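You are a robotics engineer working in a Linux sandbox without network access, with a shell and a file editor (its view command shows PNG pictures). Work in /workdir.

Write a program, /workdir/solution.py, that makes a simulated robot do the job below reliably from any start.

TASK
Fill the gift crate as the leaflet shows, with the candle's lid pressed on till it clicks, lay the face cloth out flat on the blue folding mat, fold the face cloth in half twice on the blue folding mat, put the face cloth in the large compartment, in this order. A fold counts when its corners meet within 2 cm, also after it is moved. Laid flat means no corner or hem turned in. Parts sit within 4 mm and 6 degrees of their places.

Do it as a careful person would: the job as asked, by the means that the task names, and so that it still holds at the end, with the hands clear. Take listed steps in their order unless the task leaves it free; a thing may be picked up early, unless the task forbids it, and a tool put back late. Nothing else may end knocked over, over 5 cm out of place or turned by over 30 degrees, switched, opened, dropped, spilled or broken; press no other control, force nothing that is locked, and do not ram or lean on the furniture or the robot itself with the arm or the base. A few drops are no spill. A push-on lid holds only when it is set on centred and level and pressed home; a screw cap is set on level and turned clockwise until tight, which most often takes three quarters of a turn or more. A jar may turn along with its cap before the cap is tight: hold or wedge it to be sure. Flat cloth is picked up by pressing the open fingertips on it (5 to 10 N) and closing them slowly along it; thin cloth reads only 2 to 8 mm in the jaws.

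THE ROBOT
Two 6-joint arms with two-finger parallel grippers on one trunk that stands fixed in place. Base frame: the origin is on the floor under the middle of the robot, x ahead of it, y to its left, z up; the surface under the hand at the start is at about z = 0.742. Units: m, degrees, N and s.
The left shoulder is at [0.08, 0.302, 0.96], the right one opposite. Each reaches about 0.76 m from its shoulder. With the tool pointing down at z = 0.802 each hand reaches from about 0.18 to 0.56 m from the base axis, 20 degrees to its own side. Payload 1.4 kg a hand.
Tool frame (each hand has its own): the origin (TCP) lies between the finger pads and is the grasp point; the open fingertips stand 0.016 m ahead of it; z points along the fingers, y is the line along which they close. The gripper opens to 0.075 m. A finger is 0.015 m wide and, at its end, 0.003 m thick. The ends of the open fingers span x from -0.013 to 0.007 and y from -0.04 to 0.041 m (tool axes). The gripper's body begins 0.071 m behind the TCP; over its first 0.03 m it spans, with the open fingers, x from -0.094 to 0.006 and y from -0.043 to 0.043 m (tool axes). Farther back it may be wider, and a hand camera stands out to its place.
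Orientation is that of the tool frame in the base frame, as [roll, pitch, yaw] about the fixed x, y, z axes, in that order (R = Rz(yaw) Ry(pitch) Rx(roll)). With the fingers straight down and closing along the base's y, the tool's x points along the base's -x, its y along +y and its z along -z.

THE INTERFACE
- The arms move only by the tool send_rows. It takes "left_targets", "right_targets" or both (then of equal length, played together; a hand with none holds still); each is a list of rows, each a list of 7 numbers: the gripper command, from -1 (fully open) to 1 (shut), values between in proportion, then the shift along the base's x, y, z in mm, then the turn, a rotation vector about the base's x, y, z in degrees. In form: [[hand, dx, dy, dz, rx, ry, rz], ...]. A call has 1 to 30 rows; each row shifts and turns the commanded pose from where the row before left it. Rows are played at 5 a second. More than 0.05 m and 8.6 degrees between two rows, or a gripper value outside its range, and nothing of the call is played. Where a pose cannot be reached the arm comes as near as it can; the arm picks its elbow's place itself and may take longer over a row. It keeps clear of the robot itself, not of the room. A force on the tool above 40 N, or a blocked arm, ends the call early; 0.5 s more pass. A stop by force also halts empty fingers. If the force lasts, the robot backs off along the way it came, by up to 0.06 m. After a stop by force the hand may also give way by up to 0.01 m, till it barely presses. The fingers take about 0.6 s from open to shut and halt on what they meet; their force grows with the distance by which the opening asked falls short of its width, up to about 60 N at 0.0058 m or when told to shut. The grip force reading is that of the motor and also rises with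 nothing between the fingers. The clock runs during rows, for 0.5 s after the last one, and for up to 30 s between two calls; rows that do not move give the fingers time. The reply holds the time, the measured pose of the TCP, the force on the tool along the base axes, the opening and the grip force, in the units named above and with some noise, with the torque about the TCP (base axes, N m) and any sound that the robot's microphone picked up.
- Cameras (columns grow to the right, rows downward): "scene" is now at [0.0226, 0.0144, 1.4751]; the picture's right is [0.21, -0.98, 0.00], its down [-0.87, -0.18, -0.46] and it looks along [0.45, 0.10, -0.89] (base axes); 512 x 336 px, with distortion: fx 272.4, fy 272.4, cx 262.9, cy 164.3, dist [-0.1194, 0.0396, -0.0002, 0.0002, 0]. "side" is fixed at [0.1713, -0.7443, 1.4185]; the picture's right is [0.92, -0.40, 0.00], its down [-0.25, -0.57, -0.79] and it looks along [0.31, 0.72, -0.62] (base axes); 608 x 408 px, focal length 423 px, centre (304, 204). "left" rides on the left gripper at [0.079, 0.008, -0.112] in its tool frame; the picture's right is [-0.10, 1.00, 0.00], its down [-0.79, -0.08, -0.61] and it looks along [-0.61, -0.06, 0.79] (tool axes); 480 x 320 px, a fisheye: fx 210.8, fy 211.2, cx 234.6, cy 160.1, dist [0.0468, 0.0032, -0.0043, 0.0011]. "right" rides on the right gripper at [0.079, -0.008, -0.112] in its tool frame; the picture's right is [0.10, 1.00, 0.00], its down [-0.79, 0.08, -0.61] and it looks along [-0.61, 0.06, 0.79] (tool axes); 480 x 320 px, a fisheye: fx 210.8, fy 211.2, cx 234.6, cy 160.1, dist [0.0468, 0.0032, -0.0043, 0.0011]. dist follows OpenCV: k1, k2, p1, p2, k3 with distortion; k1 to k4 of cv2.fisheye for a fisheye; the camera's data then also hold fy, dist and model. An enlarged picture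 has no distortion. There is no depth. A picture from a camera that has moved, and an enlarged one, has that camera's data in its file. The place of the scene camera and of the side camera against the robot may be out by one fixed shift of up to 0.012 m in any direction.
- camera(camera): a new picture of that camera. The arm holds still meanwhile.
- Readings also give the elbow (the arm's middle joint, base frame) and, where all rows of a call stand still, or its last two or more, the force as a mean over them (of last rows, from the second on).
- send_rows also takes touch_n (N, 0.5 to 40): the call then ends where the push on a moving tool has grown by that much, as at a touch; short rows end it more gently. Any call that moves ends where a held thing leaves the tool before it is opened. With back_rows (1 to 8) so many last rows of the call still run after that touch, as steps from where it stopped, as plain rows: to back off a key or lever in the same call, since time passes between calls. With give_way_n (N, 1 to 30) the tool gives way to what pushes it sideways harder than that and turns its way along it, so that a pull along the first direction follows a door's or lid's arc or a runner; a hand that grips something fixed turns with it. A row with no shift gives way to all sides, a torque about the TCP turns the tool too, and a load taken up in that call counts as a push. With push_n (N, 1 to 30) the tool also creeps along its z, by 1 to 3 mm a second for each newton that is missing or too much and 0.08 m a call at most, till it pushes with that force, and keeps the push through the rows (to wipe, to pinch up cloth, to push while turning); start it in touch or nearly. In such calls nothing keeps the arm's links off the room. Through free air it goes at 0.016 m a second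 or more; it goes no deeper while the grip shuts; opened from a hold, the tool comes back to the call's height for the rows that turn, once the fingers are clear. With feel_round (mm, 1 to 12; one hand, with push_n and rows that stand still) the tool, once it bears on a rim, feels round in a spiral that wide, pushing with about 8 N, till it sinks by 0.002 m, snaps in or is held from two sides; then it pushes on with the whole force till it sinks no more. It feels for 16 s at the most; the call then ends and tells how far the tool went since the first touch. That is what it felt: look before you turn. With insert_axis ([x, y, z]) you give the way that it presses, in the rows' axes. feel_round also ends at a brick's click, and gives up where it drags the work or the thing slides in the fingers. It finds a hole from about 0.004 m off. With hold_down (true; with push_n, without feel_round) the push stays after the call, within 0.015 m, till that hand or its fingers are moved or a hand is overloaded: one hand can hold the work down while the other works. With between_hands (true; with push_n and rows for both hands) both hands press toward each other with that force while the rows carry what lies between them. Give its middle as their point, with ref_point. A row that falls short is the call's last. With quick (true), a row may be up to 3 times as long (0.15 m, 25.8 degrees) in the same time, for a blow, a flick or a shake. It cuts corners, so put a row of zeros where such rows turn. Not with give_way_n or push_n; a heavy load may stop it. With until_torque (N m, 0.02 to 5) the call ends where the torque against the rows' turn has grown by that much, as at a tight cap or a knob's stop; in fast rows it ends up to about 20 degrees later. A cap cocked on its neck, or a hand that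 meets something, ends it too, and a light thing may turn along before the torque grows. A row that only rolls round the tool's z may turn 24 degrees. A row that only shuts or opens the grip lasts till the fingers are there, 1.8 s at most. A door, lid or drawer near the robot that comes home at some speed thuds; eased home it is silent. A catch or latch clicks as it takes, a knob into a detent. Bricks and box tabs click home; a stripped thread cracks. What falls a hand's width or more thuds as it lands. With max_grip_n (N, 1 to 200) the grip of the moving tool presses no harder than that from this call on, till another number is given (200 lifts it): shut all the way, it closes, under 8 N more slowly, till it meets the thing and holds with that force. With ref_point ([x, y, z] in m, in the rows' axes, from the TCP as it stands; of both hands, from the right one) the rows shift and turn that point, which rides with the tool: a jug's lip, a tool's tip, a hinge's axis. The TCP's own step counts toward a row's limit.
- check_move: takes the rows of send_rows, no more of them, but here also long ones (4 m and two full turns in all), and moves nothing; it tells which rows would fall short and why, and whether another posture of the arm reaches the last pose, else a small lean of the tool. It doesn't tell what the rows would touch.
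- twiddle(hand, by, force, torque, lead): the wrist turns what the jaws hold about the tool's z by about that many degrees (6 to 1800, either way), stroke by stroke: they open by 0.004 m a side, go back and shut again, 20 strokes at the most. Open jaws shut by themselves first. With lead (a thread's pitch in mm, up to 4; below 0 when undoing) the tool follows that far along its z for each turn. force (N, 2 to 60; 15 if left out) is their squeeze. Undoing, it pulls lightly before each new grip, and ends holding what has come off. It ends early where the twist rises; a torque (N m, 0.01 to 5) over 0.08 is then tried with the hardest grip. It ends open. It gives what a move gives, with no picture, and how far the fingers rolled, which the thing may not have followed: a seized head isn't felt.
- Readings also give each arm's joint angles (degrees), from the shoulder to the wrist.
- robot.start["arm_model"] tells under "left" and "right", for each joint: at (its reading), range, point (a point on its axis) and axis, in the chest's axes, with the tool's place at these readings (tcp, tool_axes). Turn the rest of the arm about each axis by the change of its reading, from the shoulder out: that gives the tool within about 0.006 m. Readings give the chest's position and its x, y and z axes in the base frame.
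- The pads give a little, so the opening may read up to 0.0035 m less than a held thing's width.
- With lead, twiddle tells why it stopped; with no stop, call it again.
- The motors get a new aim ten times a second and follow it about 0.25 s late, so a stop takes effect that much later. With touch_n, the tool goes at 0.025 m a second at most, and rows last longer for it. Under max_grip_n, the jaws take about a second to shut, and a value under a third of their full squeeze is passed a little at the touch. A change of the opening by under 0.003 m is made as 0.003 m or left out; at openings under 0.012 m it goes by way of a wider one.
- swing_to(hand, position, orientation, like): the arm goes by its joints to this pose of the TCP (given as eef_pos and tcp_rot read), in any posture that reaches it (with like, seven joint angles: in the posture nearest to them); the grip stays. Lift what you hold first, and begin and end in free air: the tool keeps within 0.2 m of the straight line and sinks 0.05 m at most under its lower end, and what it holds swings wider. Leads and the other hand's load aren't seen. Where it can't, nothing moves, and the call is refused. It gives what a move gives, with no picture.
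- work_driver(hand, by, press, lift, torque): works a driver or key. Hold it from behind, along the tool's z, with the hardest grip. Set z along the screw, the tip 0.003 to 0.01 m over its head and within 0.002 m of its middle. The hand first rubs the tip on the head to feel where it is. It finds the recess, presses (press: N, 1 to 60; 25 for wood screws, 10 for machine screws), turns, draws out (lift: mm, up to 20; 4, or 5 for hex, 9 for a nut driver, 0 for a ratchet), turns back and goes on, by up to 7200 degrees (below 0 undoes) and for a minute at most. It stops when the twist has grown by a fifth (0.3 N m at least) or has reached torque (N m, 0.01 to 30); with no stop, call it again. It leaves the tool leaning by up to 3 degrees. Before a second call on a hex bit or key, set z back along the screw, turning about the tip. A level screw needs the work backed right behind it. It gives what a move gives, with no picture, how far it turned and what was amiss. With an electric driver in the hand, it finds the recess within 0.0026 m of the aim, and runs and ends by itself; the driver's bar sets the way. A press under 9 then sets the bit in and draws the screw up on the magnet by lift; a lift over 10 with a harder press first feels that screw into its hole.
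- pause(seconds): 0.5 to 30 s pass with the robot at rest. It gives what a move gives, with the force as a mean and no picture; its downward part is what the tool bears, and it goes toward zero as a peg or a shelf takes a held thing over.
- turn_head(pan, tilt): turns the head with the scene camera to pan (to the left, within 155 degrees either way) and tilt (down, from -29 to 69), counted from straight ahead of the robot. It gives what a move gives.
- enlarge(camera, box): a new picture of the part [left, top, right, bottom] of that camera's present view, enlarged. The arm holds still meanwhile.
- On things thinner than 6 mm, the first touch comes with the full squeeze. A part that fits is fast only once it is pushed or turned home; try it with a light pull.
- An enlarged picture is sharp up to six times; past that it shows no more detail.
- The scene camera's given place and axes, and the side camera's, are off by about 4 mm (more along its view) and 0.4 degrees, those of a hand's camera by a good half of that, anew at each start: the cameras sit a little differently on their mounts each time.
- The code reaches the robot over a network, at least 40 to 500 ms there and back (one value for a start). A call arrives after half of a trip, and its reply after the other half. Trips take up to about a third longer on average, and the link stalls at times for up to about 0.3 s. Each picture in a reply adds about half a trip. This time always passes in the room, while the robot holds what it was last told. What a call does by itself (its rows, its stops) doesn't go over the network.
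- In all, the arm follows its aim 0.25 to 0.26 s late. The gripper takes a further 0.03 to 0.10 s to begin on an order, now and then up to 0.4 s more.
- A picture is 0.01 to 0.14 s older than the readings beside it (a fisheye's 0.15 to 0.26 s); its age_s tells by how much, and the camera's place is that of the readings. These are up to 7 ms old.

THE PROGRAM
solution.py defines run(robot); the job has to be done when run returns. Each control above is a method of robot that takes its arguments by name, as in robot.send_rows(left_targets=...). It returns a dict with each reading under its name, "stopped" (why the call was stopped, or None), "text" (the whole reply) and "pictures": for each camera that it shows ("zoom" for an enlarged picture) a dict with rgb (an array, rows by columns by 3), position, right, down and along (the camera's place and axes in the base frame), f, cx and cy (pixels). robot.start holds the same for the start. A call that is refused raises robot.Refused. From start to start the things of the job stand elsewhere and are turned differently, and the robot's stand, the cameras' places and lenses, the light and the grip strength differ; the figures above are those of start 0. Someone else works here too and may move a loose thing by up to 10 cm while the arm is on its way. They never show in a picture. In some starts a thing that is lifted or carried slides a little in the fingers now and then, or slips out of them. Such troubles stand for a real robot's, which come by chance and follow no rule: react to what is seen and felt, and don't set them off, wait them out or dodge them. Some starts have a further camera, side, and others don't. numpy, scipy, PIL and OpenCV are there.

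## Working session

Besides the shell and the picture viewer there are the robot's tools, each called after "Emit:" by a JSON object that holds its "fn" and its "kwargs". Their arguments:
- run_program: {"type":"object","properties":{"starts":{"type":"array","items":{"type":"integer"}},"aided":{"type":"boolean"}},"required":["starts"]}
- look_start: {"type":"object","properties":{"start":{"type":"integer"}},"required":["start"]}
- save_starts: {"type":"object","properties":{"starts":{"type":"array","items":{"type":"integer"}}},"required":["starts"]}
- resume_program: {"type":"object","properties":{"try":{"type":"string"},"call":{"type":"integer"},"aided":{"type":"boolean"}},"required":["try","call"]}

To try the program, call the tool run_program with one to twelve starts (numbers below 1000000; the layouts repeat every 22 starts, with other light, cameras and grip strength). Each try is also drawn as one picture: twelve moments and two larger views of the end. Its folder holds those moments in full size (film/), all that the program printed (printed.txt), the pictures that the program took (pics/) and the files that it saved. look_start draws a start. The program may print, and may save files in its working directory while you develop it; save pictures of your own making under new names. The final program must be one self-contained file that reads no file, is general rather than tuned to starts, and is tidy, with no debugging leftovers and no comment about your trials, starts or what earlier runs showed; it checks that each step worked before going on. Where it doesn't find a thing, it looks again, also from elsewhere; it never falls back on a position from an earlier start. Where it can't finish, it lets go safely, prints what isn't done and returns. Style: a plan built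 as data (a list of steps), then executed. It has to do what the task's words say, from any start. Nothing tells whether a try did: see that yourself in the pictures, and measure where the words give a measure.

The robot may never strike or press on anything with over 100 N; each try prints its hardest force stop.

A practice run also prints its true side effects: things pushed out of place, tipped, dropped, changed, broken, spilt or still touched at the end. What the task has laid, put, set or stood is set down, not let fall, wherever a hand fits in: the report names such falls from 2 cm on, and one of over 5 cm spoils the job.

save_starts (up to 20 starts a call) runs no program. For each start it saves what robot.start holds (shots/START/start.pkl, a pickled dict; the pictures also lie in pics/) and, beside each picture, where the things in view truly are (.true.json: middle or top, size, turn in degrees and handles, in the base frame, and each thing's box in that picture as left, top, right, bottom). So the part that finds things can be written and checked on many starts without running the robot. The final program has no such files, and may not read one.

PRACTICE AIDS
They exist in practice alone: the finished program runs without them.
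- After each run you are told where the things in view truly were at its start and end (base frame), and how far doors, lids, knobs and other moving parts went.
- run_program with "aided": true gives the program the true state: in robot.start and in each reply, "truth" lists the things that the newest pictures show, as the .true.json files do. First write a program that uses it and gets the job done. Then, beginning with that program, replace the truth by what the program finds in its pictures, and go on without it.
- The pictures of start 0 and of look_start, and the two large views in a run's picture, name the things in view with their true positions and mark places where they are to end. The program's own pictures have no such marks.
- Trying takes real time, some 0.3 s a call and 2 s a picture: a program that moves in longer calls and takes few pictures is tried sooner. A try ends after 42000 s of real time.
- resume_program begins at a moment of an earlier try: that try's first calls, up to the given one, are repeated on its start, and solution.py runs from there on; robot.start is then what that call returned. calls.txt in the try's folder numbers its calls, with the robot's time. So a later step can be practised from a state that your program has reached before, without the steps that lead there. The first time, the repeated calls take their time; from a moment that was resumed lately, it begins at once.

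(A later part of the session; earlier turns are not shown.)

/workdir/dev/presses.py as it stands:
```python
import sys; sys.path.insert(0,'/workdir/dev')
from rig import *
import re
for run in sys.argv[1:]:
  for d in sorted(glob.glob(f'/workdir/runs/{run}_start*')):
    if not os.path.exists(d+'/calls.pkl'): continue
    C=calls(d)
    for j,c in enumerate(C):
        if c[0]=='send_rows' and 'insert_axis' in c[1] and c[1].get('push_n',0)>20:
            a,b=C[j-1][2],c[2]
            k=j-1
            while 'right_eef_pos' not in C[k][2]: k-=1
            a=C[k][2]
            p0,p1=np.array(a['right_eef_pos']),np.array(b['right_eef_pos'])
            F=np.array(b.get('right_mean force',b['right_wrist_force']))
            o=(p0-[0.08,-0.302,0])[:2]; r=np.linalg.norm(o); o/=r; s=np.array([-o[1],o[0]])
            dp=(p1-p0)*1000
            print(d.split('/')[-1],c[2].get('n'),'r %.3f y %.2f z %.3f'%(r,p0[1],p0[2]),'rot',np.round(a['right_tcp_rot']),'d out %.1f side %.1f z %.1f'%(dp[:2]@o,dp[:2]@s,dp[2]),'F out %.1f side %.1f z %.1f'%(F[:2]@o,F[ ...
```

Emit:
{"fn": "run_program", "kwargs": {"starts": [595,596,600,601,603,604,607,609,610,613,614,615], "aided": true}}

```text
start 595: the program ran to its end; ended at 524 s after 346 calls; force stops 0; side effects: none; picture: runs/046_start595/film.png
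truly, at the start (base frame, m): crate divider middle [0.518, -0.563, 0.771], turned -19.0 degrees; cork insert middle [0.735, -0.475, 0.753], turned -21.0 degrees; shower gel bottle middle [0.674, 0.194, 0.781], turned 164.0 degrees; lotion bottle middle [0.609, 0.199, 0.781], turned 159.0 degrees; lip balm stick middle [0.59, 0.278, 0.774], turned 96.0 degrees; bath salts jar middle [0.764, 0.165, 0.771], turned 20.0 degrees; travel candle middle [0.686, -0.052, 0.762], turned -70.0 degrees; candle lid middle [0.553, 0.367, 0.746], turned -74.0 degrees; face cloth middle [0.386, 0.28, 0.762], its own corners [[0.428, 0.344, 0.748], [0.336, 0.302, 0.743], [0.338, 0.146, 0.743], [0.487, 0.314, 0.745]], 33% lying open; blue folding mat top [0.48, -0.085, 0.742], turned -90.0 degrees; large compartment top [0.445, -0.38, 0.745], turned -90.0 degrees; gift crate middle [0.48, -0.38, 0.763], turned -90.0 degrees
truly, at the end (base frame, m): crate divider middle [0.545, -0.378, 0.772], turned -90.0 degrees; cork insert middle [0.585, -0.378, 0.759], turned -90.0 degrees; shower gel bottle middle [0.585, -0.304, 0.799], turned 177.0 degrees; lotion bottle middle [0.585, -0.338, 0.799], turned 80.0 degrees; lip balm stick middle [0.585, -0.37, 0.792], turned -3.0 degrees; bath salts jar middle [0.586, -0.403, 0.789], turned -65.0 degrees; travel candle middle [0.585, -0.447, 0.78], turned -99.0 degrees; candle lid middle [0.585, -0.447, 0.801], turned 137.0 degrees; face cloth middle [0.386, 0.28, 0.762], its own corners [[0.428, 0.344, 0.748], [0.336, 0.302, 0.743], [0.338, 0.146, 0.743], [0.487, 0.314, 0.745]], 33% lying open; blue folding mat top [0.48, -0.085, 0.742], turned -90.0 degrees; large compartment top [0.445, -0.38, 0.745], turned -90.0 degrees; gift crate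 middle [0.48, -0.379, 0.763], turned -90.0 degrees; divider holder middle [0.518, -0.563, 0.748], turned -19.0 degrees; purple ribbon spool middle [0.438, 0.845, 0.77], turned -90.0 degrees

start 596: the program ran to its end; ended at 565 s after 376 calls; force stops 0; side effects: none; picture: runs/046_start596/film.png
truly, at the start (base frame, m): crate divider middle [0.449, -0.425, 0.771], turned 16.0 degrees; cork insert middle [0.763, -0.239, 0.753], turned -32.0 degrees; shower gel bottle middle [0.683, 0.18, 0.781], turned -94.0 degrees; lotion bottle middle [0.539, 0.352, 0.781], turned -173.0 degrees; lip balm stick middle [0.556, 0.415, 0.774], turned 67.0 degrees; bath salts jar middle [0.701, 0.359, 0.771], turned -90.0 degrees; travel candle middle [0.635, 0.474, 0.762], turned -21.0 degrees; candle lid middle [0.501, 0.478, 0.746], turned -23.0 degrees; face cloth middle [0.382, 0.375, 0.761], its own corners [[0.411, 0.445, 0.748], [0.327, 0.389, 0.743], [0.354, 0.234, 0.745], [0.475, 0.428, 0.744]], 33% lying open; blue folding mat top [0.48, 0.065, 0.742], turned -90.0 degrees; large compartment top [0.445, -0.23, 0.745], turned -90.0 degrees; gift crate middle [0.48, -0.23, 0.763], turned -90.0 degrees
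truly, at the end (base frame, m): crate divider middle [0.546, -0.23, 0.772], turned 90.0 degrees; cork insert middle [0.585, -0.231, 0.759], turned -90.0 degrees; shower gel bottle middle [0.586, -0.157, 0.799], turned -70.0 degrees; lotion bottle middle [0.586, -0.192, 0.799], turned 109.0 degrees; lip balm stick middle [0.586, -0.223, 0.792], turned 6.0 degrees; bath salts jar middle [0.586, -0.256, 0.789], turned -169.0 degrees; travel candle middle [0.585, -0.3, 0.78], turned -121.0 degrees; candle lid middle [0.585, -0.3, 0.801], turned -75.0 degrees; face cloth middle [0.382, 0.375, 0.761], its own corners [[0.411, 0.445, 0.748], [0.327, 0.389, 0.743], [0.354, 0.234, 0.745], [0.475, 0.428, 0.744]], 33% lying open; blue folding mat top [0.48, 0.065, 0.742], turned -90.0 degrees; large compartment top [0.445, -0.23, 0.745], turned -90.0 degrees; divider holder middle [0.449, -0.424, 0.748], turned 16.0 degrees; gift crate middle [0.48, -0.23, 0.763], turned -90.0 degrees

start 600: the program ran to its end; ended at 1098 s after 978 calls; force stops 0; side effects: none; picture: runs/046_start600/film.png
truly, at the start (base frame, m): crate divider middle [0.491, -0.414, 0.771], turned -17.0 degrees; cork insert middle [0.766, -0.209, 0.753], turned -171.0 degrees; shower gel bottle middle [0.643, 0.303, 0.781], turned -177.0 degrees; lotion bottle middle [0.716, 0.438, 0.781], turned -16.0 degrees; lip balm stick middle [0.533, 0.373, 0.774], turned -174.0 degrees; bath salts jar middle [0.697, 0.184, 0.771], turned -45.0 degrees; travel candle middle [0.556, 0.29, 0.762], turned -104.0 degrees; candle lid middle [0.702, 0.284, 0.746], turned -54.0 degrees; face cloth middle [0.365, 0.35, 0.763], its own corners [[0.411, 0.401, 0.743], [0.32, 0.369,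 0.743], [0.309, 0.222, 0.743], [0.469, 0.378, 0.744]], 31% lying open; blue folding mat top [0.48, 0.065, 0.742], turned -90.0 degrees; large compartment top [0.445, -0.23, 0.745], turned -90.0 degrees; gift crate middle [0.48, -0.23, 0.763], turned -90.0 degrees
truly, at the end (base frame, m): crate divider middle [0.546, -0.231, 0.772], turned 90.0 degrees; cork insert middle [0.585, -0.23, 0.759], turned -90.0 degrees; shower gel bottle middle [0.588, 0.302, 0.754], turned -62.0 degrees; lotion bottle middle [0.586, -0.192, 0.799], turned 147.0 degrees; lip balm stick middle [0.585, -0.223, 0.792], turned 106.0 degrees; bath salts jar middle [0.697, 0.184, 0.771], turned -45.0 degrees; travel candle middle [0.53, 0.283, 0.762], turned -93.0 degrees; candle lid middle [0.702, 0.284, 0.746], turned -54.0 degrees; face cloth middle [0.365, 0.35, 0.763], its own corners [[0.411, 0.401, 0.743], [0.32, 0.369, 0.743], [0.309, 0.222, 0.743], [0.469, 0.378, 0.744]], 31% lying open; blue folding mat top [0.48, 0.065, 0.742], turned -90.0 degrees; large compartment top [0.445, -0.23, 0.745], turned -90.0 degrees; divider holder middle [0.49, -0.415, 0.748], turned -16.0 degrees; leaflet middle [0.854, 0.068, 0.873], turned -87.0 degrees; gift crate middle [0.48, -0.23, 0.763], turned -90.0 degrees

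start 601: the program ran to its end; ended at 595 s after 356 calls; force stops 0; side effects: none; picture: runs/046_start601/film.png
truly, at the start (base frame, m): crate divider middle [0.467, -0.516, 0.771], turned 16.0 degrees; cork insert middle [0.721, -0.439, 0.753], turned -53.0 degrees; shower gel bottle middle [0.657, 0.296, 0.781], turned 41.0 degrees; lotion bottle middle [0.585, 0.409, 0.781], turned 53.0 degrees; lip balm stick middle [0.567, 0.256, 0.774], turned -76.0 degrees; bath salts jar middle [0.603, 0.209, 0.771], turned 86.0 degrees; travel candle middle [0.696, 0.026, 0.762], turned -3.0 degrees; candle lid middle [0.526, 0.198, 0.746], turned 0.0 degrees; face cloth middle [0.367, 0.273, 0.762], its own corners [[0.399, 0.346, 0.743], [0.318, 0.29, 0.743], [0.327, 0.138, 0.743], [0.47, 0.311, 0.744]], 33% lying open; blue folding mat top [0.48, -0.035, 0.742], turned -90.0 degrees; large compartment top [0.445, -0.33, 0.745], turned -90.0 degrees; gift crate middle [0.48, -0.33, 0.763], turned -90.0 degrees
truly, at the end (base frame, m): crate divider middle [0.545, -0.327, 0.772], turned -90.0 degrees; cork insert middle [0.585, -0.327, 0.759], turned -90.0 degrees; shower gel bottle middle [0.586, -0.253, 0.799], turned 99.0 degrees; lotion bottle middle [0.586, -0.289, 0.799], turned -36.0 degrees; lip balm stick middle [0.586, -0.319, 0.792], turned -145.0 degrees; bath salts jar middle [0.586, -0.353, 0.789], turned 17.0 degrees; travel candle middle [0.586, -0.397, 0.78], turned -69.0 degrees; candle lid middle [0.586, -0.397, 0.801], turned -18.0 degrees; face cloth middle [0.367, 0.273, 0.762], its own corners [[0.399, 0.346, 0.743], [0.318, 0.29, 0.743], [0.327, 0.138, 0.743], [0.47, 0.311, 0.744]], 33% lying open; blue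 folding mat top [0.48, -0.035, 0.742], turned -90.0 degrees; large compartment top [0.445, -0.328, 0.745], turned -90.0 degrees; divider holder middle [0.468, -0.516, 0.748], turned 16.0 degrees; gift crate middle [0.48, -0.328, 0.763], turned -90.0 degrees

start 603: the program ran to its end; ended at 635 s after 374 calls; force stops 0; side effects: none; picture: runs/046_start603/film.png
truly, at the start (base frame, m): crate divider middle [0.441, -0.428, 0.771], turned 5.0 degrees; cork insert middle [0.747, -0.381, 0.753], turned -156.0 degrees; shower gel bottle middle [0.566, 0.204, 0.781], turned -168.0 degrees; lotion bottle middle [0.656, 0.24, 0.781], turned 2.0 degrees; lip balm stick middle [0.513, 0.265, 0.774], turned 69.0 degrees; bath salts jar middle [0.589, 0.319, 0.771], turned -40.0 degrees; travel candle middle [0.424, 0.47, 0.762], turned 136.0 degrees; candle lid middle [0.688, 0.123, 0.746], turned -75.0 degrees; face cloth middle [0.386, 0.272, 0.761], its own corners [[0.414, 0.344, 0.748], [0.332, 0.286, 0.743], [0.359, 0.132, 0.745], [0.481, 0.324, 0.745]], 34% lying open; blue folding mat top [0.48, 0.015, 0.742], turned -90.0 degrees; large compartment top [0.445, -0.28, 0.745], turned -90.0 degrees; gift crate middle [0.48, -0.28, 0.763], turned -90.0 degrees; divider holder middle [0.441, -0.428, 0.748], turned 5.0 degrees
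truly, at the end (base frame, m): crate divider middle [0.546, -0.283, 0.772], turned 90.0 degrees; cork insert middle [0.586, -0.283, 0.759], turned -90.0 degrees; shower gel bottle middle [0.587, -0.209, 0.799], turned 132.0 degrees; lotion bottle middle [0.587, -0.244, 0.799], turned -67.0 degrees; lip balm stick middle [0.587, -0.275, 0.792], turned -8.0 degrees; bath salts jar middle [0.586, -0.308, 0.789], turned -90.0 degrees; travel candle middle [0.586, -0.352, 0.78], turned 36.0 degrees; candle lid middle [0.586, -0.352, 0.801], turned -86.0 degrees; face cloth middle [0.386, 0.272, 0.761], its own corners [[0.414, 0.344, 0.748], [0.332, 0.286, 0.743], [0.359, 0.132, 0.745], [0.481, 0.324, 0.745]], 34% lying open; blue folding mat top [0.48, 0.015, 0.742], turned -90.0 degrees; large compartment top [0.446, -0.282, 0.745], turned -90.0 degrees; divider holder middle [0.441, -0.428, 0.748], turned 5.0 degrees; gift crate middle [0.481, -0.283, 0.763], turned -90.0 degrees

start 604: the program ran to its end; ended at 676 s after 338 calls; force stops 0; side effects: none; picture: runs/046_start604/film.png
truly, at the start (base frame, m): crate divider middle [0.47, -0.513, 0.771], turned -11.0 degrees; cork insert middle [0.757, -0.342, 0.753], turned -124.0 degrees; shower gel bottle middle [0.688, 0.084, 0.781], turned -81.0 degrees; lotion bottle middle [0.603, 0.291, 0.781], turned 101.0 degrees; lip balm stick middle [0.694, -0.013, 0.774], turned 128.0 degrees; bath salts jar middle [0.577, 0.389, 0.771], turned 108.0 degrees; travel candle middle [0.544, 0.177, 0.762], turned -53.0 degrees; candle lid middle [0.662, 0.281, 0.746], turned 7.0 degrees; face cloth middle [0.364, 0.276, 0.763], its own corners [[0.399, 0.346, 0.743], [0.321, 0.289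, 0.743], [0.329, 0.142, 0.743], [0.469, 0.309, 0.745]], 32% lying open; blue folding mat top [0.48, -0.035, 0.742], turned -90.0 degrees; large compartment top [0.445, -0.33, 0.745], turned -90.0 degrees; gift crate middle [0.48, -0.33, 0.763], turned -90.0 degrees
truly, at the end (base frame, m): crate divider middle [0.545, -0.329, 0.772], turned -90.0 degrees; cork insert middle [0.585, -0.329, 0.759], turned -90.0 degrees; shower gel bottle middle [0.586, -0.255, 0.799], turned -31.0 degrees; lotion bottle middle [0.586, -0.29, 0.799], turned 10.0 degrees; lip balm stick middle [0.586, -0.321, 0.792], turned 65.0 degrees; bath salts jar middle [0.586, -0.353, 0.789], turned 9.0 degrees; travel candle middle [0.585, -0.398, 0.78], turned -145.0 degrees; candle lid middle [0.585, -0.398, 0.801], turned -33.0 degrees; face cloth middle [0.364, 0.276, 0.763], its own corners [[0.399, 0.346, 0.743], [0.321, 0.289, 0.743], [0.329, 0.142, 0.743], [0.469, 0.309, 0.745]], 32% lying open; blue folding mat top [0.48, -0.035, 0.742], turned -90.0 degrees; large compartment top [0.445, -0.33, 0.745], turned -90.0 degrees; divider holder middle [0.47, -0.514, 0.748], turned -11.0 degrees; gift crate middle [0.48, -0.33, 0.763], turned -90.0 degrees

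start 607: the program ran to its end; ended at 935 s after 653 calls; force stops 0; side effects: none; picture: runs/046_start607/film.png
truly, at the start (base frame, m): crate divider middle [0.524, -0.565, 0.771], turned -5.0 degrees; cork insert middle [0.786, -0.465, 0.753], turned -167.0 degrees; shower gel bottle middle [0.522, 0.387, 0.781], turned -131.0 degrees; lotion bottle middle [0.713, 0.278, 0.781], turned 52.0 degrees; lip balm stick middle [0.703, 0.21, 0.774], turned 68.0 degrees; bath salts jar middle [0.656, 0.131, 0.771], turned -142.0 degrees; travel candle middle [0.592, 0.277, 0.762], turned -68.0 degrees; candle lid middle [0.719, -0.077, 0.746], turned -7.0 degrees; face cloth middle [0.48, 0.156, 0.761], its own corners [[0.507, 0.229, 0.747], [0.427, 0.169, 0.743], [0.452, 0.016, 0.745], [0.577, 0.206, 0.747]], 34% lying open; blue folding mat top [0.53, -0.085, 0.742], turned -90.0 degrees; large compartment top [0.495, -0.38, 0.745], turned -90.0 degrees; gift crate middle [0.53, -0.38, 0.763], turned -90.0 degrees; divider holder middle [0.524, -0.565, 0.748], turned -5.0 degrees
truly, at the end (base frame, m): crate divider middle [0.561, -0.385, 0.772], turned 90.0 degrees; cork insert middle [0.6, -0.383, 0.759], turned -90.0 degrees; shower gel bottle middle [0.601, -0.31, 0.799], turned 119.0 degrees; lotion bottle middle [0.601, -0.345, 0.799], turned 62.0 degrees; lip balm stick middle [0.601, -0.375, 0.792], turned 53.0 degrees; bath salts jar middle [0.601, -0.408, 0.789], turned -174.0 degrees; travel candle middle [0.601, -0.452, 0.78], turned -168.0 degrees; candle lid middle [0.715, -0.082, 0.746], turned -12.0 degrees; face cloth middle [0.48, 0.156, 0.761], its own corners [[0.507, 0.229, 0.747], [0.427, 0.169, 0.743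], [0.453, 0.017, 0.745], [0.577, 0.206, 0.747]], 34% lying open; blue folding mat top [0.53, -0.085, 0.742], turned -90.0 degrees; large compartment top [0.46, -0.384, 0.745], turned -90.0 degrees; leaflet middle [0.862, -0.043, 0.873], turned -87.0 degrees; gift crate middle [0.495, -0.384, 0.763], turned -90.0 degrees; yellow ribbon spool middle [0.436, 0.845, 0.77], turned -90.0 degrees; divider holder middle [0.524, -0.567, 0.748], turned -4.0 degrees

start 609: the program ran to its end; ended at 626 s after 368 calls; force stops 0; side effects: none; picture: runs/046_start609/film.png
truly, at the start (base frame, m): crate divider middle [0.37, -0.395, 0.771], turned 25.0 degrees; cork insert middle [0.616, -0.265, 0.753], turned -85.0 degrees; shower gel bottle middle [0.654, 0.181, 0.781], turned 132.0 degrees; lotion bottle middle [0.712, 0.244, 0.781], turned 22.0 degrees; lip balm stick middle [0.694, 0.373, 0.774], turned -142.0 degrees; bath salts jar middle [0.471, 0.449, 0.771], turned -6.0 degrees; travel candle middle [0.496, 0.292, 0.762], turned 90.0 degrees; candle lid middle [0.591, 0.34, 0.746], turned -40.0 degrees; face cloth middle [0.313, 0.328, 0.762], its own corners [[0.33, 0.402, 0.743], [0.26, 0.329, 0.743], [0.316, 0.188, 0.745], [0.394, 0.396, 0.746]], 33% lying open; blue folding mat top [0.43, 0.065, 0.742], turned -90.0 degrees; large compartment top [0.395, -0.23, 0.745], turned -90.0 degrees; gift crate middle [0.43, -0.23, 0.763], turned -90.0 degrees; divider holder middle [0.37, -0.395, 0.748], turned 25.0 degrees
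truly, at the end (base frame, m): crate divider middle [0.496, -0.234, 0.772], turned 89.0 degrees; cork insert middle [0.536, -0.233, 0.759], turned -90.0 degrees; shower gel bottle middle [0.537, -0.158, 0.799], turned 52.0 degrees; lotion bottle middle [0.537, -0.194, 0.799], turned -5.0 degrees; lip balm stick middle [0.537, -0.225, 0.792], turned 178.0 degrees; bath salts jar middle [0.536, -0.257, 0.789], turned -66.0 degrees; travel candle middle [0.536, -0.301, 0.78], turned -1.0 degrees; candle lid middle [0.536, -0.301, 0.801], turned -85.0 degrees; face cloth middle [0.313, 0.328, 0.762], its own corners [[0.33, 0.402, 0.743], [0.26, 0.329, 0.743], [0.316, 0.188, 0.745], [0.394, 0.396, 0.746]], 33% lying open; blue folding mat top [0.43, 0.065, 0.742], turned -90.0 degrees; large compartment top [0.396, -0.232, 0.745], turned -90.0 degrees; divider holder middle [0.372, -0.399, 0.748], turned 25.0 degrees; gift crate middle [0.431, -0.232, 0.763], turned -90.0 degrees

start 610: the program ran to its end; ended at 612 s after 398 calls; force stops 0; side effects: none; picture: runs/046_start610/film.png
truly, at the start (base frame, m): crate divider middle [0.441, -0.536, 0.771], turned 16.0 degrees; cork insert middle [0.72, -0.48, 0.753], turned 91.0 degrees; shower gel bottle middle [0.628, 0.219, 0.781], turned 54.0 degrees; lotion bottle middle [0.685, 0.044, 0.781], turned 51.0 degrees; lip balm stick middle [0.568, 0.139, 0.774], turned 83.0 degrees; bath salts jar middle [0.55, 0.219, 0.771], turned 166.0 degrees; travel candle middle [0.668, 0.104, 0.762], turned -144.0 degrees; candle lid middle [0.722, 0.223, 0.746], turned 1.0 degrees; face cloth middle [0.352, 0.164, 0.761], its own corners [[0.389, 0.231, 0.747], [0.3, 0.182, 0.743], [0.311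, 0.024, 0.744], [0.451, 0.208, 0.744]], 33% lying open; blue folding mat top [0.48, -0.085, 0.742], turned -90.0 degrees; large compartment top [0.445, -0.38, 0.745], turned -90.0 degrees; gift crate middle [0.48, -0.38, 0.763], turned -90.0 degrees
truly, at the end (base frame, m): crate divider middle [0.546, -0.38, 0.772], turned -90.0 degrees; cork insert middle [0.585, -0.379, 0.759], turned -90.0 degrees; shower gel bottle middle [0.586, -0.306, 0.799], turned -27.0 degrees; lotion bottle middle [0.586, -0.34, 0.799], turned 6.0 degrees; lip balm stick middle [0.586, -0.371, 0.792], turned 5.0 degrees; bath salts jar middle [0.586, -0.404, 0.789], turned 82.0 degrees; travel candle middle [0.585, -0.448, 0.78], turned 171.0 degrees; candle lid middle [0.585, -0.448, 0.801], turned -123.0 degrees; face cloth middle [0.352, 0.164, 0.761], its own corners [[0.389, 0.231, 0.747], [0.3, 0.182, 0.743], [0.311, 0.024, 0.744], [0.451, 0.208, 0.744]], 34% lying open; blue folding mat top [0.48, -0.085, 0.742], turned -90.0 degrees; large compartment top [0.446, -0.38, 0.745], turned -90.0 degrees; divider holder middle [0.441, -0.537, 0.748], turned 16.0 degrees; gift crate middle [0.481, -0.38, 0.763], turned -90.0 degrees

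start 613: the program ran to its end; ended at 804 s after 468 calls; force stops 0; side effects: none; picture: runs/046_start613/film.png
truly, at the start (base frame, m): crate divider middle [0.456, -0.486, 0.771], turned -16.0 degrees; cork insert middle [0.679, -0.195, 0.753], turned 92.0 degrees; shower gel bottle middle [0.435, 0.373, 0.781], turned 166.0 degrees; lotion bottle middle [0.525, 0.217, 0.781], turned -53.0 degrees; lip balm stick middle [0.693, 0.071, 0.774], turned 62.0 degrees; bath salts jar middle [0.588, 0.201, 0.771], turned 71.0 degrees; travel candle middle [0.684, 0.227, 0.762], turned 90.0 degrees; candle lid middle [0.783, 0.232, 0.746], turned 122.0 degrees; face cloth middle [0.372, 0.24, 0.761], its own corners [[0.408, 0.311, 0.743], [0.322, 0.257, 0.743], [0.328, 0.104, 0.745], [0.475, 0.279, 0.745]], 34% lying open; blue folding mat top [0.48, -0.035, 0.742], turned -90.0 degrees; large compartment top [0.445, -0.33, 0.745], turned -90.0 degrees; gift crate middle [0.48, -0.33, 0.763], turned -90.0 degrees; divider holder middle [0.456, -0.486, 0.748], turned -16.0 degrees
truly, at the end (base frame, m): crate divider middle [0.545, -0.329, 0.772], turned -90.0 degrees; cork insert middle [0.585, -0.328, 0.759], turned -90.0 degrees; shower gel bottle middle [0.586, -0.253, 0.799], turned 65.0 degrees; lotion bottle middle [0.586, -0.289, 0.799], turned -135.0 degrees; lip balm stick middle [0.586, -0.32, 0.792], turned 128.0 degrees; bath salts jar middle [0.586, -0.353, 0.789], turned -9.0 degrees; travel candle middle [0.586, -0.396, 0.78], turned -59.0 degrees; candle lid middle [0.586, -0.396, 0.801], turned 43.0 degrees; face cloth middle [0.372, 0.24, 0.761], its own corners [[0.408, 0.311, 0.743], [0.322, 0.257, 0.743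], [0.328, 0.104, 0.745], [0.475, 0.279, 0.745]], 34% lying open; blue folding mat top [0.48, -0.035, 0.742], turned -90.0 degrees; large compartment top [0.445, -0.329, 0.745], turned -90.0 degrees; divider holder middle [0.456, -0.486, 0.748], turned -16.0 degrees; gift crate middle [0.48, -0.329, 0.763], turned -90.0 degrees

start 614: the program ran to its end; ended at 502 s after 311 calls; force stops 0; side effects: none; picture: runs/046_start614/film.png
truly, at the start (base frame, m): crate divider middle [0.392, -0.374, 0.771], turned -21.0 degrees; cork insert middle [0.617, -0.142, 0.753], turned -93.0 degrees; shower gel bottle middle [0.521, 0.357, 0.781], turned -173.0 degrees; lotion bottle middle [0.573, 0.482, 0.781], turned 116.0 degrees; lip balm stick middle [0.754, 0.431, 0.774], turned 150.0 degrees; bath salts jar middle [0.48, 0.448, 0.771], turned 104.0 degrees; travel candle middle [0.619, 0.313, 0.762], turned 176.0 degrees; candle lid middle [0.606, 0.416, 0.746], turned -136.0 degrees; face cloth middle [0.343, 0.455, 0.762], its own corners [[0.386, 0.506, 0.743], [0.294, 0.478, 0.743], [0.286, 0.324, 0.743], [0.449, 0.489, 0.744]], 33% lying open; blue folding mat top [0.43, 0.115, 0.742], turned -90.0 degrees; large compartment top [0.395, -0.18, 0.745], turned -90.0 degrees; gift crate middle [0.43, -0.18, 0.763], turned -90.0 degrees; divider holder middle [0.392, -0.374, 0.748], turned -21.0 degrees
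truly, at the end (base frame, m): crate divider middle [0.496, -0.18, 0.772], turned 90.0 degrees; cork insert middle [0.536, -0.18, 0.759], turned -90.0 degrees; shower gel bottle middle [0.536, -0.106, 0.799], turned 97.0 degrees; lotion bottle middle [0.536, -0.141, 0.799], turned 26.0 degrees; lip balm stick middle [0.536, -0.172, 0.792], turned 36.0 degrees; bath salts jar middle [0.536, -0.204, 0.789], turned 54.0 degrees; travel candle middle [0.536, -0.249, 0.78], turned 85.0 degrees; candle lid middle [0.536, -0.249, 0.801], turned -176.0 degrees; face cloth middle [0.343, 0.455, 0.762], its own corners [[0.386, 0.506, 0.743], [0.294, 0.478, 0.743], [0.286, 0.324, 0.743], [0.449, 0.489, 0.744]], 33% lying open; blue folding mat top [0.43, 0.115, 0.742], turned -90.0 degrees; large compartment top [0.396, -0.18, 0.745], turned -90.0 degrees; divider holder middle [0.392, -0.374, 0.748], turned -21.0 degrees; gift crate middle [0.431, -0.18, 0.763], turned -90.0 degrees

start 615: the program ran to its end; ended at 624 s after 345 calls; force stops 0; side effects: none; picture: runs/046_start615/film.png
truly, at the start (base frame, m): crate divider middle [0.474, -0.491, 0.771], turned -22.0 degrees; cork insert middle [0.755, -0.397, 0.753], turned -78.0 degrees; shower gel bottle middle [0.549, 0.341, 0.781], turned 152.0 degrees; lotion bottle middle [0.511, 0.183, 0.781], turned 102.0 degrees; lip balm stick middle [0.535, 0.277, 0.774], turned 120.0 degrees; bath salts jar middle [0.662, -0.02, 0.772], turned 156.0 degrees; travel candle middle [0.612, 0.417, 0.762], turned -137.0 degrees; candle lid middle [0.625, 0.207, 0.746], turned -61.0 degrees; face cloth middle [0.368, 0.223, 0.762], its own corners [[0.378, 0.301, 0.748], [0.313, 0.224,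 0.743], [0.368, 0.081, 0.745], [0.445, 0.296, 0.744]], 33% lying open; blue folding mat top [0.48, -0.035, 0.742], turned -90.0 degrees; large compartment top [0.445, -0.33, 0.745], turned -90.0 degrees; gift crate middle [0.48, -0.33, 0.763], turned -90.0 degrees
truly, at the end (base frame, m): crate divider middle [0.545, -0.329, 0.772], turned -90.0 degrees; cork insert middle [0.585, -0.329, 0.759], turned -90.0 degrees; shower gel bottle middle [0.586, -0.255, 0.799], turned 73.0 degrees; lotion bottle middle [0.586, -0.29, 0.799], turned 41.0 degrees; lip balm stick middle [0.586, -0.321, 0.792], turned 38.0 degrees; bath salts jar middle [0.586, -0.354, 0.789], turned 70.0 degrees; travel candle middle [0.585, -0.398, 0.78], turned 116.0 degrees; candle lid middle [0.585, -0.398, 0.801], turned -73.0 degrees; face cloth middle [0.368, 0.223, 0.762], its own corners [[0.378, 0.301, 0.749], [0.313, 0.224, 0.743], [0.368, 0.081, 0.745], [0.445, 0.296, 0.744]], 33% lying open; blue folding mat top [0.48, -0.035, 0.742], turned -90.0 degrees; large compartment top [0.445, -0.33, 0.745], turned -90.0 degrees; divider holder middle [0.474, -0.491, 0.748], turned -22.0 degrees; gift crate middle [0.48, -0.33, 0.763], turned -90.0 degrees
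```

```bash
cd /workdir; grep -h "PUSH" runs/046_start*/log.txt | cut -c1-150; grep -c snap runs/046_start*/log.txt; for s in 600 607; do echo == $s; grep -E "PACK|SLIDE|PICK|PRINT|PRESS|DRAG|DROP|snap|QUIT" runs/046_start$s/log.txt | cut -c1-150 | tail -42; done
```

```text
[340 518s]   PUSH [-0.59  0.   -0.81] 20.3 F [-7.9, 0.3, 28.3] at [0.5775, -0.4473, 0.8099]
[370 559s]   PUSH [-0.5  -0.21 -0.84] 22.3 F [-4.6, -2.4, 28.0] at [0.5757, -0.2982, 0.8062]
[350 587s]   PUSH [-0.54 -0.11 -0.83] 21.8 F [-4.6, -0.9, 26.9] at [0.5785, -0.3987, 0.8117]
[368 627s]   PUSH [-0.59 -0.09 -0.8 ] 20.2 F [-4.8, -2.1, 27.3] at [0.5783, -0.3581, 0.8207]
[332 667s]   PUSH [-0.55 -0.09 -0.83] 21.6 F [-5.5, -1.2, 27.8] at [0.5798, -0.3994, 0.8097]
[362 619s]   PUSH [-0.48 -0.25 -0.84] 22.5 F [-2.8, -2.2, 28.3] at [0.53, -0.3043, 0.8133]
[392 605s]   PUSH [-0.59  0.03 -0.8 ] 20.4 F [-7.7, -1.5, 27.7] at [0.5805, -0.4465, 0.8041]
[462 797s]   PUSH [-0.55 -0.1  -0.83] 21.4 F [-6.1, -1.2, 27.7] at [0.5813, -0.4015, 0.8167]
[305 495s]   PUSH [-0.45 -0.23 -0.86] 23.4 F [-0.8, -0.4, 27.2] at [0.5312, -0.2519, 0.819]
[339 616s]   PUSH [-0.59 -0.04 -0.8 ] 20.3 F [-6.0, -0.9, 26.9] at [0.5774, -0.4047, 0.8185]
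runs/046_start595/log.txt:1
runs/046_start596/log.txt:1
runs/046_start600/log.txt:0
runs/046_start601/log.txt:1
runs/046_start603/log.txt:1
runs/046_start604/log.txt:1
runs/046_start607/log.txt:0
runs/046_start609/log.txt:1
runs/046_start610/log.txt:1
runs/046_start613/log.txt:1
runs/046_start614/log.txt:1
runs/046_start615/log.txt:1
== 600
[208 302s] PRINT shower gel: the shower gel is no longer where it was
[224 308s]  PICK shower gel left hd 27 tilt 17 -> hd -42 tilt 20 tip [ 6.5  0.  46. ] w 0.028 final False
[226 320s] PRINT shower gel: the shower gel is no longer where it was
[267 358s]  PICK shower gel left hd 27 tilt 17 -> hd 54 tilt 20 tip [ 6.5  0.  70.5] w 0.018600000000000002 final False
[269 364s] PRINT shower gel: the shower gel is no longer where it was
[311 402s]  PICK shower gel left hd 27 tilt 17 -> hd -42 tilt 20 tip [ 6.5  0.  70.5] w 0.018600000000000002 final False
[313 409s] PRINT shower gel: the shower gel is no longer where it was
[355 447s]  PICK shower gel left hd 27 tilt 27 -> hd 54 tilt 30 tip [ 6.5  0.  46. ] w 0.028 final False
[357 454s] PRINT shower gel: the shower gel is no longer where it was
[400 493s]  PICK shower gel left hd 27 tilt 12 -> hd -42 tilt 15 tip [ 6.5  0.  46. ] w 0.028 final False
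[402 500s] PRINT shower gel: the shower gel is no longer where it was
[444 538s]  PICK shower gel left hd 27 tilt 12 -> hd -42 tilt 15 tip [ 6.5  0.  46. ] w 0.028 final False
[446 545s] PRINT shower gel: the shower gel is no longer where it was
[489 585s]  PICK shower gel left hd 27 tilt 42 -> hd -114 tilt 45 tip [ 6.5  0.  70.5] w 0.018600000000000002 final False
[491 592s] PRINT shower gel: the shower gel is no longer where it was
[533 630s]  PICK shower gel left hd 27 tilt 17 -> hd -114 tilt 20 tip [ 6.5  0.  46. ] w 0.028 final False
[535 637s] PRINT shower gel: the shower gel is no longer where it was
[576 676s]  PICK shower gel left hd 27 tilt 12 -> hd -114 tilt 15 tip [ 6.5  0.  46. ] w 0.028 final False
[578 681s] PRINT shower gel: the shower gel is no longer where it was
[620 721s]  PICK shower gel left hd 27 tilt 12 -> hd 54 tilt 15 tip [ 6.5  0.  46. ] w 0.028 final False
[622 727s] PRINT shower gel: the shower gel is no longer where it was
[663 765s]  PICK shower gel left hd 27 tilt 12 -> hd -114 tilt 15 tip [ 6.5  0.  46. ] w 0.028 final False
[665 771s] PRINT shower gel: the shower gel is no longer where it was
[707 809s]  PICK shower gel left hd 27 tilt 17 -> hd 54 tilt 20 tip [ 6.5  0.  70.5] w 0.018600000000000002 final False
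[710 818s] PRINT shower gel: the shower gel is no longer where it was
[752 857s]  PICK shower gel left hd 27 tilt 32 -> hd -42 tilt 35 tip [ 6.5  0.  46. ] w 0.028 final False
[754 863s] PRINT shower gel: the shower gel is no longer where it was
[796 901s]  PICK shower gel left hd 27 tilt 12 -> hd -42 tilt 15 tip [ 6.5  0.  46. ] w 0.028 final False
[798 908s] PRINT shower gel: the shower gel is no longer where it was
[839 946s]  PICK shower gel left hd 27 tilt 17 -> hd 54 tilt 20 tip [ 6.5  0.  46. ] w 0.028 final False
[841 952s] PRINT shower gel: the shower gel is no longer where it was
[883 991s]  PICK shower gel left hd 27 tilt 12 -> hd -114 tilt 15 tip [ 6.5  0.  46. ] w 0.028 final False
[885 997s] PRINT shower gel: the shower gel is no longer where it was
[927 1036s]  PICK shower gel left hd 27 tilt 32 -> hd -42 tilt 35 tip [ 6.5  0.  70.5] w 0.018600000000000002 final False
[929 1042s] PRINT shower gel: the shower gel is no longer where it was
[971 1082s]  PICK shower gel left hd 27 tilt 17 -> hd -42 tilt 20 tip [ 6.5  0.  46. ] w 0.028 final False
[973 1088s] PRINT shower gel: the shower gel is no longer where it was
[973 1088s] PRINT Could not stand the shower gel in its hole: the shower gel is no longer where it was
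[976 1093s] PACK shower gel
[976 1093s]  PICK shower gel left hd 27 tilt 12 -> hd -42 tilt 15 tip [ 6.5  0.  46. ] w 0.028 final False
[978 1098s] PRINT shower gel: the shower gel is no longer where it was
[978 1098s] QUIT
== 607
[418 643s] PRINT lid: the lid is no longer where it was
[433 650s]  DRAG lid [ 0.783 -0.229  0.781] [-0.18 -0.97  0.13]
[435 661s] PRINT lid: the lid is no longer where it was
[449 667s]  DRAG lid [ 0.784 -0.23   0.781] [-0.18 -0.97  0.13]
[451 678s] PRINT lid: the lid is no longer where it was
[466 684s]  DRAG lid [ 0.785 -0.23   0.781] [-0.18 -0.98  0.13]
[468 695s] PRINT lid: the lid is no longer where it was
[510 732s]  DRAG lid [ 0.786 -0.23   0.78 ] [-0.18 -0.97  0.13]
[512 742s] PRINT lid: the lid is no longer where it was
[527 750s]  DRAG lid [ 0.788 -0.23   0.78 ] [-0.18 -0.97  0.13]
[527 750s]  SLIDE lid right [ 7.3 19.5  1.4] [ 0.92  0.09 -0.38] [-60.   0.   0.] to [ 0.729 -0.224  0.779] -10
[529 763s] PRINT lid: the lid is no longer where it was
[544 771s]  DRAG lid [ 0.789 -0.231  0.78 ] [-0.18 -0.97  0.13]
[544 771s]  SLIDE lid right [ 7.3 19.5  1.4] [ 0.92  0.09 -0.38] [-60.   0.   0.] to [ 0.73  -0.225  0.779] -10
[546 784s] PRINT lid: the lid is no longer where it was
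[561 791s]  DRAG lid [ 0.79  -0.231  0.78 ] [-0.18 -0.97  0.13]
[561 791s]  SLIDE lid right [ 7.3 19.5  4.6] [ 0.92  0.09 -0.38] [-60.   0.   0.] to [ 0.732 -0.225  0.779] -10
[563 804s] PRINT lid: the lid is no longer where it was
[578 812s]  DRAG lid [ 0.791 -0.231  0.78 ] [-0.18 -0.97  0.13]
[578 812s]  SLIDE lid right [ 7.3 19.5  7.8] [ 0.92  0.09 -0.38] [-60.   0.   0.] to [ 0.733 -0.225  0.779] -10
[580 824s] PRINT lid: the lid is no longer where it was
[595 832s]  DRAG lid [ 0.792 -0.231  0.78 ] [-0.18 -0.97  0.13]
[595 832s]  SLIDE lid right [ 7.3 19.5  7.8] [ 0.92  0.09 -0.38] [-60.   0.   0.] to [ 0.733 -0.225  0.779] -10
[597 845s] PRINT lid: the lid is no longer where it was
[603 853s]  DRAG lid [ 0.791 -0.231  0.78 ] [-0.18 -0.97  0.13]
[603 853s]  SLIDE lid right [ 7.3 19.5  7.8] [ 0.92  0.09 -0.38] [-60.   0.   0.] to [ 0.732 -0.225  0.779] -10
[605 862s] PRINT lid: the lid is no longer where it was
[620 870s]  DRAG lid [ 0.792 -0.231  0.78 ] [-0.18 -0.97  0.13]
[620 870s]  SLIDE lid right [ 7.3 19.5  7.8] [ 0.92  0.09 -0.38] [-60.   0.   0.] to [ 0.733 -0.225  0.779] -10
[622 882s] PRINT lid: the lid is no longer where it was
[628 890s]  DRAG lid [ 0.791 -0.231  0.779] [-0.18 -0.97  0.13]
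[628 890s]  SLIDE lid right [ 7.3 19.5  7.8] [ 0.92  0.09 -0.38] [-60.   0.   0.] to [ 0.733 -0.225  0.778] -10
[630 899s] PRINT lid: the lid is no longer where it was
[645 906s]  DRAG lid [ 0.792 -0.231  0.779] [-0.18 -0.97  0.13]
[645 906s]  SLIDE lid right [ 7.3 19.5  7.8] [ 0.92  0.09 -0.38] [-60.   0.   0.] to [ 0.733 -0.225  0.778] -10
[647 919s] PRINT lid: the lid is no longer where it was
[647 919s] PRINT Could not press the lid on the candle till it clicks: the lid is no longer where it was
[651 926s] PACK lid
[651 926s]  DRAG lid [ 0.792 -0.231  0.779] [-0.18 -0.97  0.13]
[651 926s]  SLIDE lid right [ 7.3 19.5  7.8] [ 0.92  0.09 -0.38] [-60.   0.   0.] to [ 0.733 -0.225  0.778] -10
[653 935s] PRINT lid: the lid is no longer where it was
[653 935s] QUIT
```

```bash
cd /workdir; python3 dev/presses.py 046; sed -n '/PACK shower gel/,$p' runs/046_start600/log.txt | cut -c1-160 | awk '!/track/ || ++n<400' | grep -v "track shower gel q 0.[0-9]* moved.*err \[ *-\?[0-9][0-9]\." | head -70
```

```text
046_start595 340 r 0.525 y -0.45 z 0.824 rot [165.  -0.  74.] d out -6.4 side 0.2 z -14.2 F out -5.2 side -2.3 z 22.7 snap  t 4.6
046_start596 370 r 0.504 y -0.30 z 0.824 rot [172.   2.  91.] d out -8.7 side -0.9 z -18.2 F out -3.5 side -1.6 z 22.2 snap  t 4.6
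046_start601 350 r 0.513 y -0.40 z 0.824 rot [170.   0.  81.] d out -4.9 side 0.4 z -12.5 F out -3.1 side -1.7 z 22.7 snap  t 4.7
046_start603 368 r 0.510 y -0.36 z 0.838 rot [166.   0.  83.] d out -8.2 side -1.1 z -17.5 F out -2.4 side -2.4 z 20.1 snap  t 4.8
046_start604 332 r 0.515 y -0.40 z 0.823 rot [170.   0.  78.] d out -5.5 side -1.0 z -12.9 F out -3.8 side -2.3 z 22.9 snap  t 4.8
046_start609 362 r 0.457 y -0.30 z 0.830 rot [171.   4. 118.] d out -6.7 side -0.2 z -16.4 F out -1.8 side -2.4 z 22.6 snap  t 4.8
046_start610 392 r 0.527 y -0.45 z 0.821 rot [167.   2.  71.] d out -6.0 side -0.9 z -16.5 F out -4.2 side -2.8 z 21.5 snap  t 4.6
046_start613 462 r 0.516 y -0.40 z 0.829 rot [168.  -2.  79.] d out -5.2 side -1.9 z -11.9 F out -3.1 side -2.9 z 22.7 snap  t 4.7
046_start614 305 r 0.459 y -0.25 z 0.831 rot [172.  10. 153.] d out -4.5 side -0.1 z -11.7 F out -0.6 side -0.5 z 23.6 snap  t 4.7
046_start615 339 r 0.514 y -0.40 z 0.830 rot [166.   0.  77.] d out -6.5 side -1.7 z -11.9 F out -3.1 side -2.4 z 22.1 snap  t 4.8
[182 270s] PACK shower gel
[182 270s]  PICK shower gel left hd 0 tilt 35 -> hd -40 tilt 35 tip [ 2.7  0.  46. ] w 0.028 final False
[183 274s]    travel l [0.643 0.301 0.853] m 21.0 lag [ 0.05  0.09  0.34 -0.88  0.49  0.71] o 0.0428
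[184 274s]    track shower gel q 0.83 moved [-0.1 -0.   0.9] 0.1° err [0.  0.2 0.8] lean 0.1/0
[185 277s]    guide l z 0.8004 off [-1.5  0.6 -0.2] [ 0.   0.  -0.1] F [-2. -0.  1.] o 0.0428
[185 277s]  SEIZE
[186 278s]    grip {'left': (0.0, 0.0269, 37.2)}
[188 282s]    grip {'left': (0.0469, 0.0468, 0.1)}
[190 285s]    grip {'left': (0.0, 0.0, 30.1)}
[190 285s] DROP shower gel from r 0.586
[190 285s] PRINT shower gel: the held thing left the tool
[190 285s]  FREE_HANDS
[192 287s]    grip {'left': (0.012, 0.012, 0.0)}
[193 288s]  FIND crate
[195 291s]    track crate q 0.88 moved [ 0.4 -0.2 -0.8] 0.0° err [ 0.6  0.2 -0.8] yaw 0.0 lean 0.0/0
[195 291s]  FIND shower gel
[202 291s]    spot shower gel q 0.58 err [-18.8  -9.8  26.5] lean 0.0/90
[202 291s]    spot shower gel q 0.52 err [-19.1 -10.1  27. ] lean 0.0/90
[202 291s]    spot shower gel q 0.54 err [-19.3 -10.1  27. ] lean 0.0/90
[202 291s]    spot shower gel q 0.71 err [ 0.3  0.8 -0.3] lean 90.0/90
[202 291s]    spot shower gel q 0.72 err [ 0.9  0.9 -0.7] lean 90.0/90
[202 291s]    spot shower gel q 0.71 err [ 1.2  1.1 -0.8] lean 90.0/90
[202 291s]    spot shower gel q 0.70 err [ 1.   1.1 -0.7] lean 90.0/90
[205 291s]    track shower gel q 0.82 moved [-0.5  0.1  0.5] 1.5° err [-1.9 -0.3  2.8] lean 91.4/90
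[205 291s]    track shower gel q 0.67 moved [3.5 2.1 0.3] 18.2° err [2.2 1.8 2.6] lean 71.8/90
[206 291s]    track shower gel q 0.82 moved [-0.1  0.1  0.3] 1.5° err [-2.  -0.3  3. ] lean 91.5/90
[206 291s]    track shower gel q 0.62 moved [3.8 2.1 0.3] 18.3° err [1.8 1.7 3. ] lean 71.7/90
[206 291s]  PICK shower gel left hd 27 tilt 12 -> hd -42 tilt 15 tip [ 6.5  0.  46. ] w 0.028 final False
[207 302s]    travel l [0.574 0.292 0.829] m 11.1 lag [-0.12  0.66 -0.9   1.01  0.4   0.4 ] o 0.0441
[208 302s] PRINT shower gel: the shower gel is no longer where it was
[208 302s]  FREE_HANDS
[210 305s]  FIND crate
[212 308s]    track crate q 0.87 moved [ 0.1 -0.1 -0.2] 0.0° err [ 0.7  0.2 -1.1] yaw 0.0 lean 0.0/0
[212 308s]  FIND shower gel
[220 308s]    spot shower gel q 0.52 err [-19.1 -10.2  27. ] lean 0.0/90
[220 308s]    spot shower gel q 0.53 err [-19.3 -10.2  27. ] lean 0.0/90
[220 308s]    spot shower gel q 0.71 err [ 0.3  0.7 -0.3] lean 90.0/90
[220 308s]    spot shower gel q 0.72 err [ 0.9  0.9 -0.7] lean 90.0/90
[220 308s]    spot shower gel q 0.71 err [ 1.2  1.  -0.8] lean 90.0/90
[220 308s]    spot shower gel q 0.72 err [ 0.3  1.  -0.3] lean 90.0/90
[223 308s]    track shower gel q 0.82 moved [-0.4  0.1  0.4] 1.5° err [-1.8 -0.2  2.7] lean 91.4/90
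[223 308s]    track shower gel q 0.63 moved [3.6 2.2 0.2] 18.1° err [2.2 1.8 2.5] lean 71.9/90
[224 308s]    track shower gel q 0.85 moved [-0.   0.   0.2] 1.5° err [-2.  -0.2  2.9] lean 91.4/90
[224 308s]    track shower gel q 0.65 moved [3.1 1.6 1.1] 18.3° err [1.2 1.4 3.8] lean 71.7/90
[224 308s]  PICK shower gel left hd 27 tilt 17 -> hd -42 tilt 20 tip [ 6.5  0.  46. ] w 0.028 final False
[225 320s]    travel l [0.573 0.292 0.829] m 20.6 lag [ 0.07  0.34 -0.02 -0.6   0.65  0.69] o 0.0441
[226 320s] PRINT shower gel: the shower gel is no longer where it was
[226 320s]  FREE_HANDS
[228 322s]  FIND crate
[230 325s]    track crate q 0.88 moved [ 0. -0. -0.] 0.0° err [ 0.7  0.1 -1.1] yaw 0.0 lean 0.0/0
[230 325s]  FIND shower gel
[238 325s]    spot shower gel q 0.52 err [-19.2 -10.1  27. ] lean 0.0/90
[238 325s]    spot shower gel q 0.53 err [-19.3 -10.1  27. ] lean 0.0/90
[238 325s]    spot shower gel q 0.70 err [ 0.4  0.7 -0.3] lean 90.0/90
[238 325s]    spot shower gel q 0.72 err [ 0.9  0.9 -0.6] lean 90.0/90
[238 325s]    spot shower gel q 0.73 err [ 0.6  0.7 -0.3] lean 90.0/90
[238 325s]    spot shower gel q 0.72 err [ 0.3  1.  -0.3] lean 90.0/90
[241 325s]    track shower gel q 0.84 moved [-0.4  0.2  0.3] 1.5° err [-2.  -0.3  3. ] lean 91.4/90
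[241 325s]    track shower gel q 0.64 moved [3.3 2.1 0.5] 18.2° err [1.6 1.6 3.2] lean 71.8/90
[242 325s]    track shower gel q 0.82 moved [-0.5  0.1  0.4] 1.5° err [-1.8 -0.2  2.8] lean 91.4/90
[242 325s]    track shower gel q 0.66 moved [3.1 1.9 0.8] 18.2° err [1.7 1.6 3.2] lean 71.8/90
[244 336s]    travel l [0.36 0.05 0.95] m 30.4 lag [-0.23  0.24 -0.47 -0.22  0.98  1.31] o 0.0441
[251 343s]    travel r [ 0.36 -0.05  0.95] m 26.3 lag [ 0.17 -0.07  0.79 -0.68  0.5   0.75] o 0.0338
[258 349s]    travel l [0.5  0.3  0.93] m 17.3 lag [-0.21  1.17 -1.8   1.57  0.48  0.47] o 0.0441
[258 349s]    travel r [ 0.5  -0.3   0.93] m 13.1 lag [-0.04  0.87 -0.43  0.61 -0.64 -0.88] o 0.0338
[261 352s]    spot shower gel q 0.76 err [ 0.6 -0.6 -0.8] lean 90.0/90
[262 352s]    track shower gel q 0.84 moved [-0.3  1.5  0.9] 1.9° err [-2.  -0.3  3.1] lean 91.4/90
[262 352s]    track shower gel q 0.62 moved [3.7 3.5 0.6] 18.1° err [2.1 1.7 2.8] lean 71.9/90
[263 355s]    travel l [0.5  0.3  0.93] m 17.4 lag [ 0.07  1.39 -2.13  1.5   1.04  1.84] o 0.0441
[263 355s]    travel r [ 0.5  -0.3   0.93] m 13.0 lag [-0.19 -0.15  0.76  0.43  0.73  1.89] o 0.0338
```

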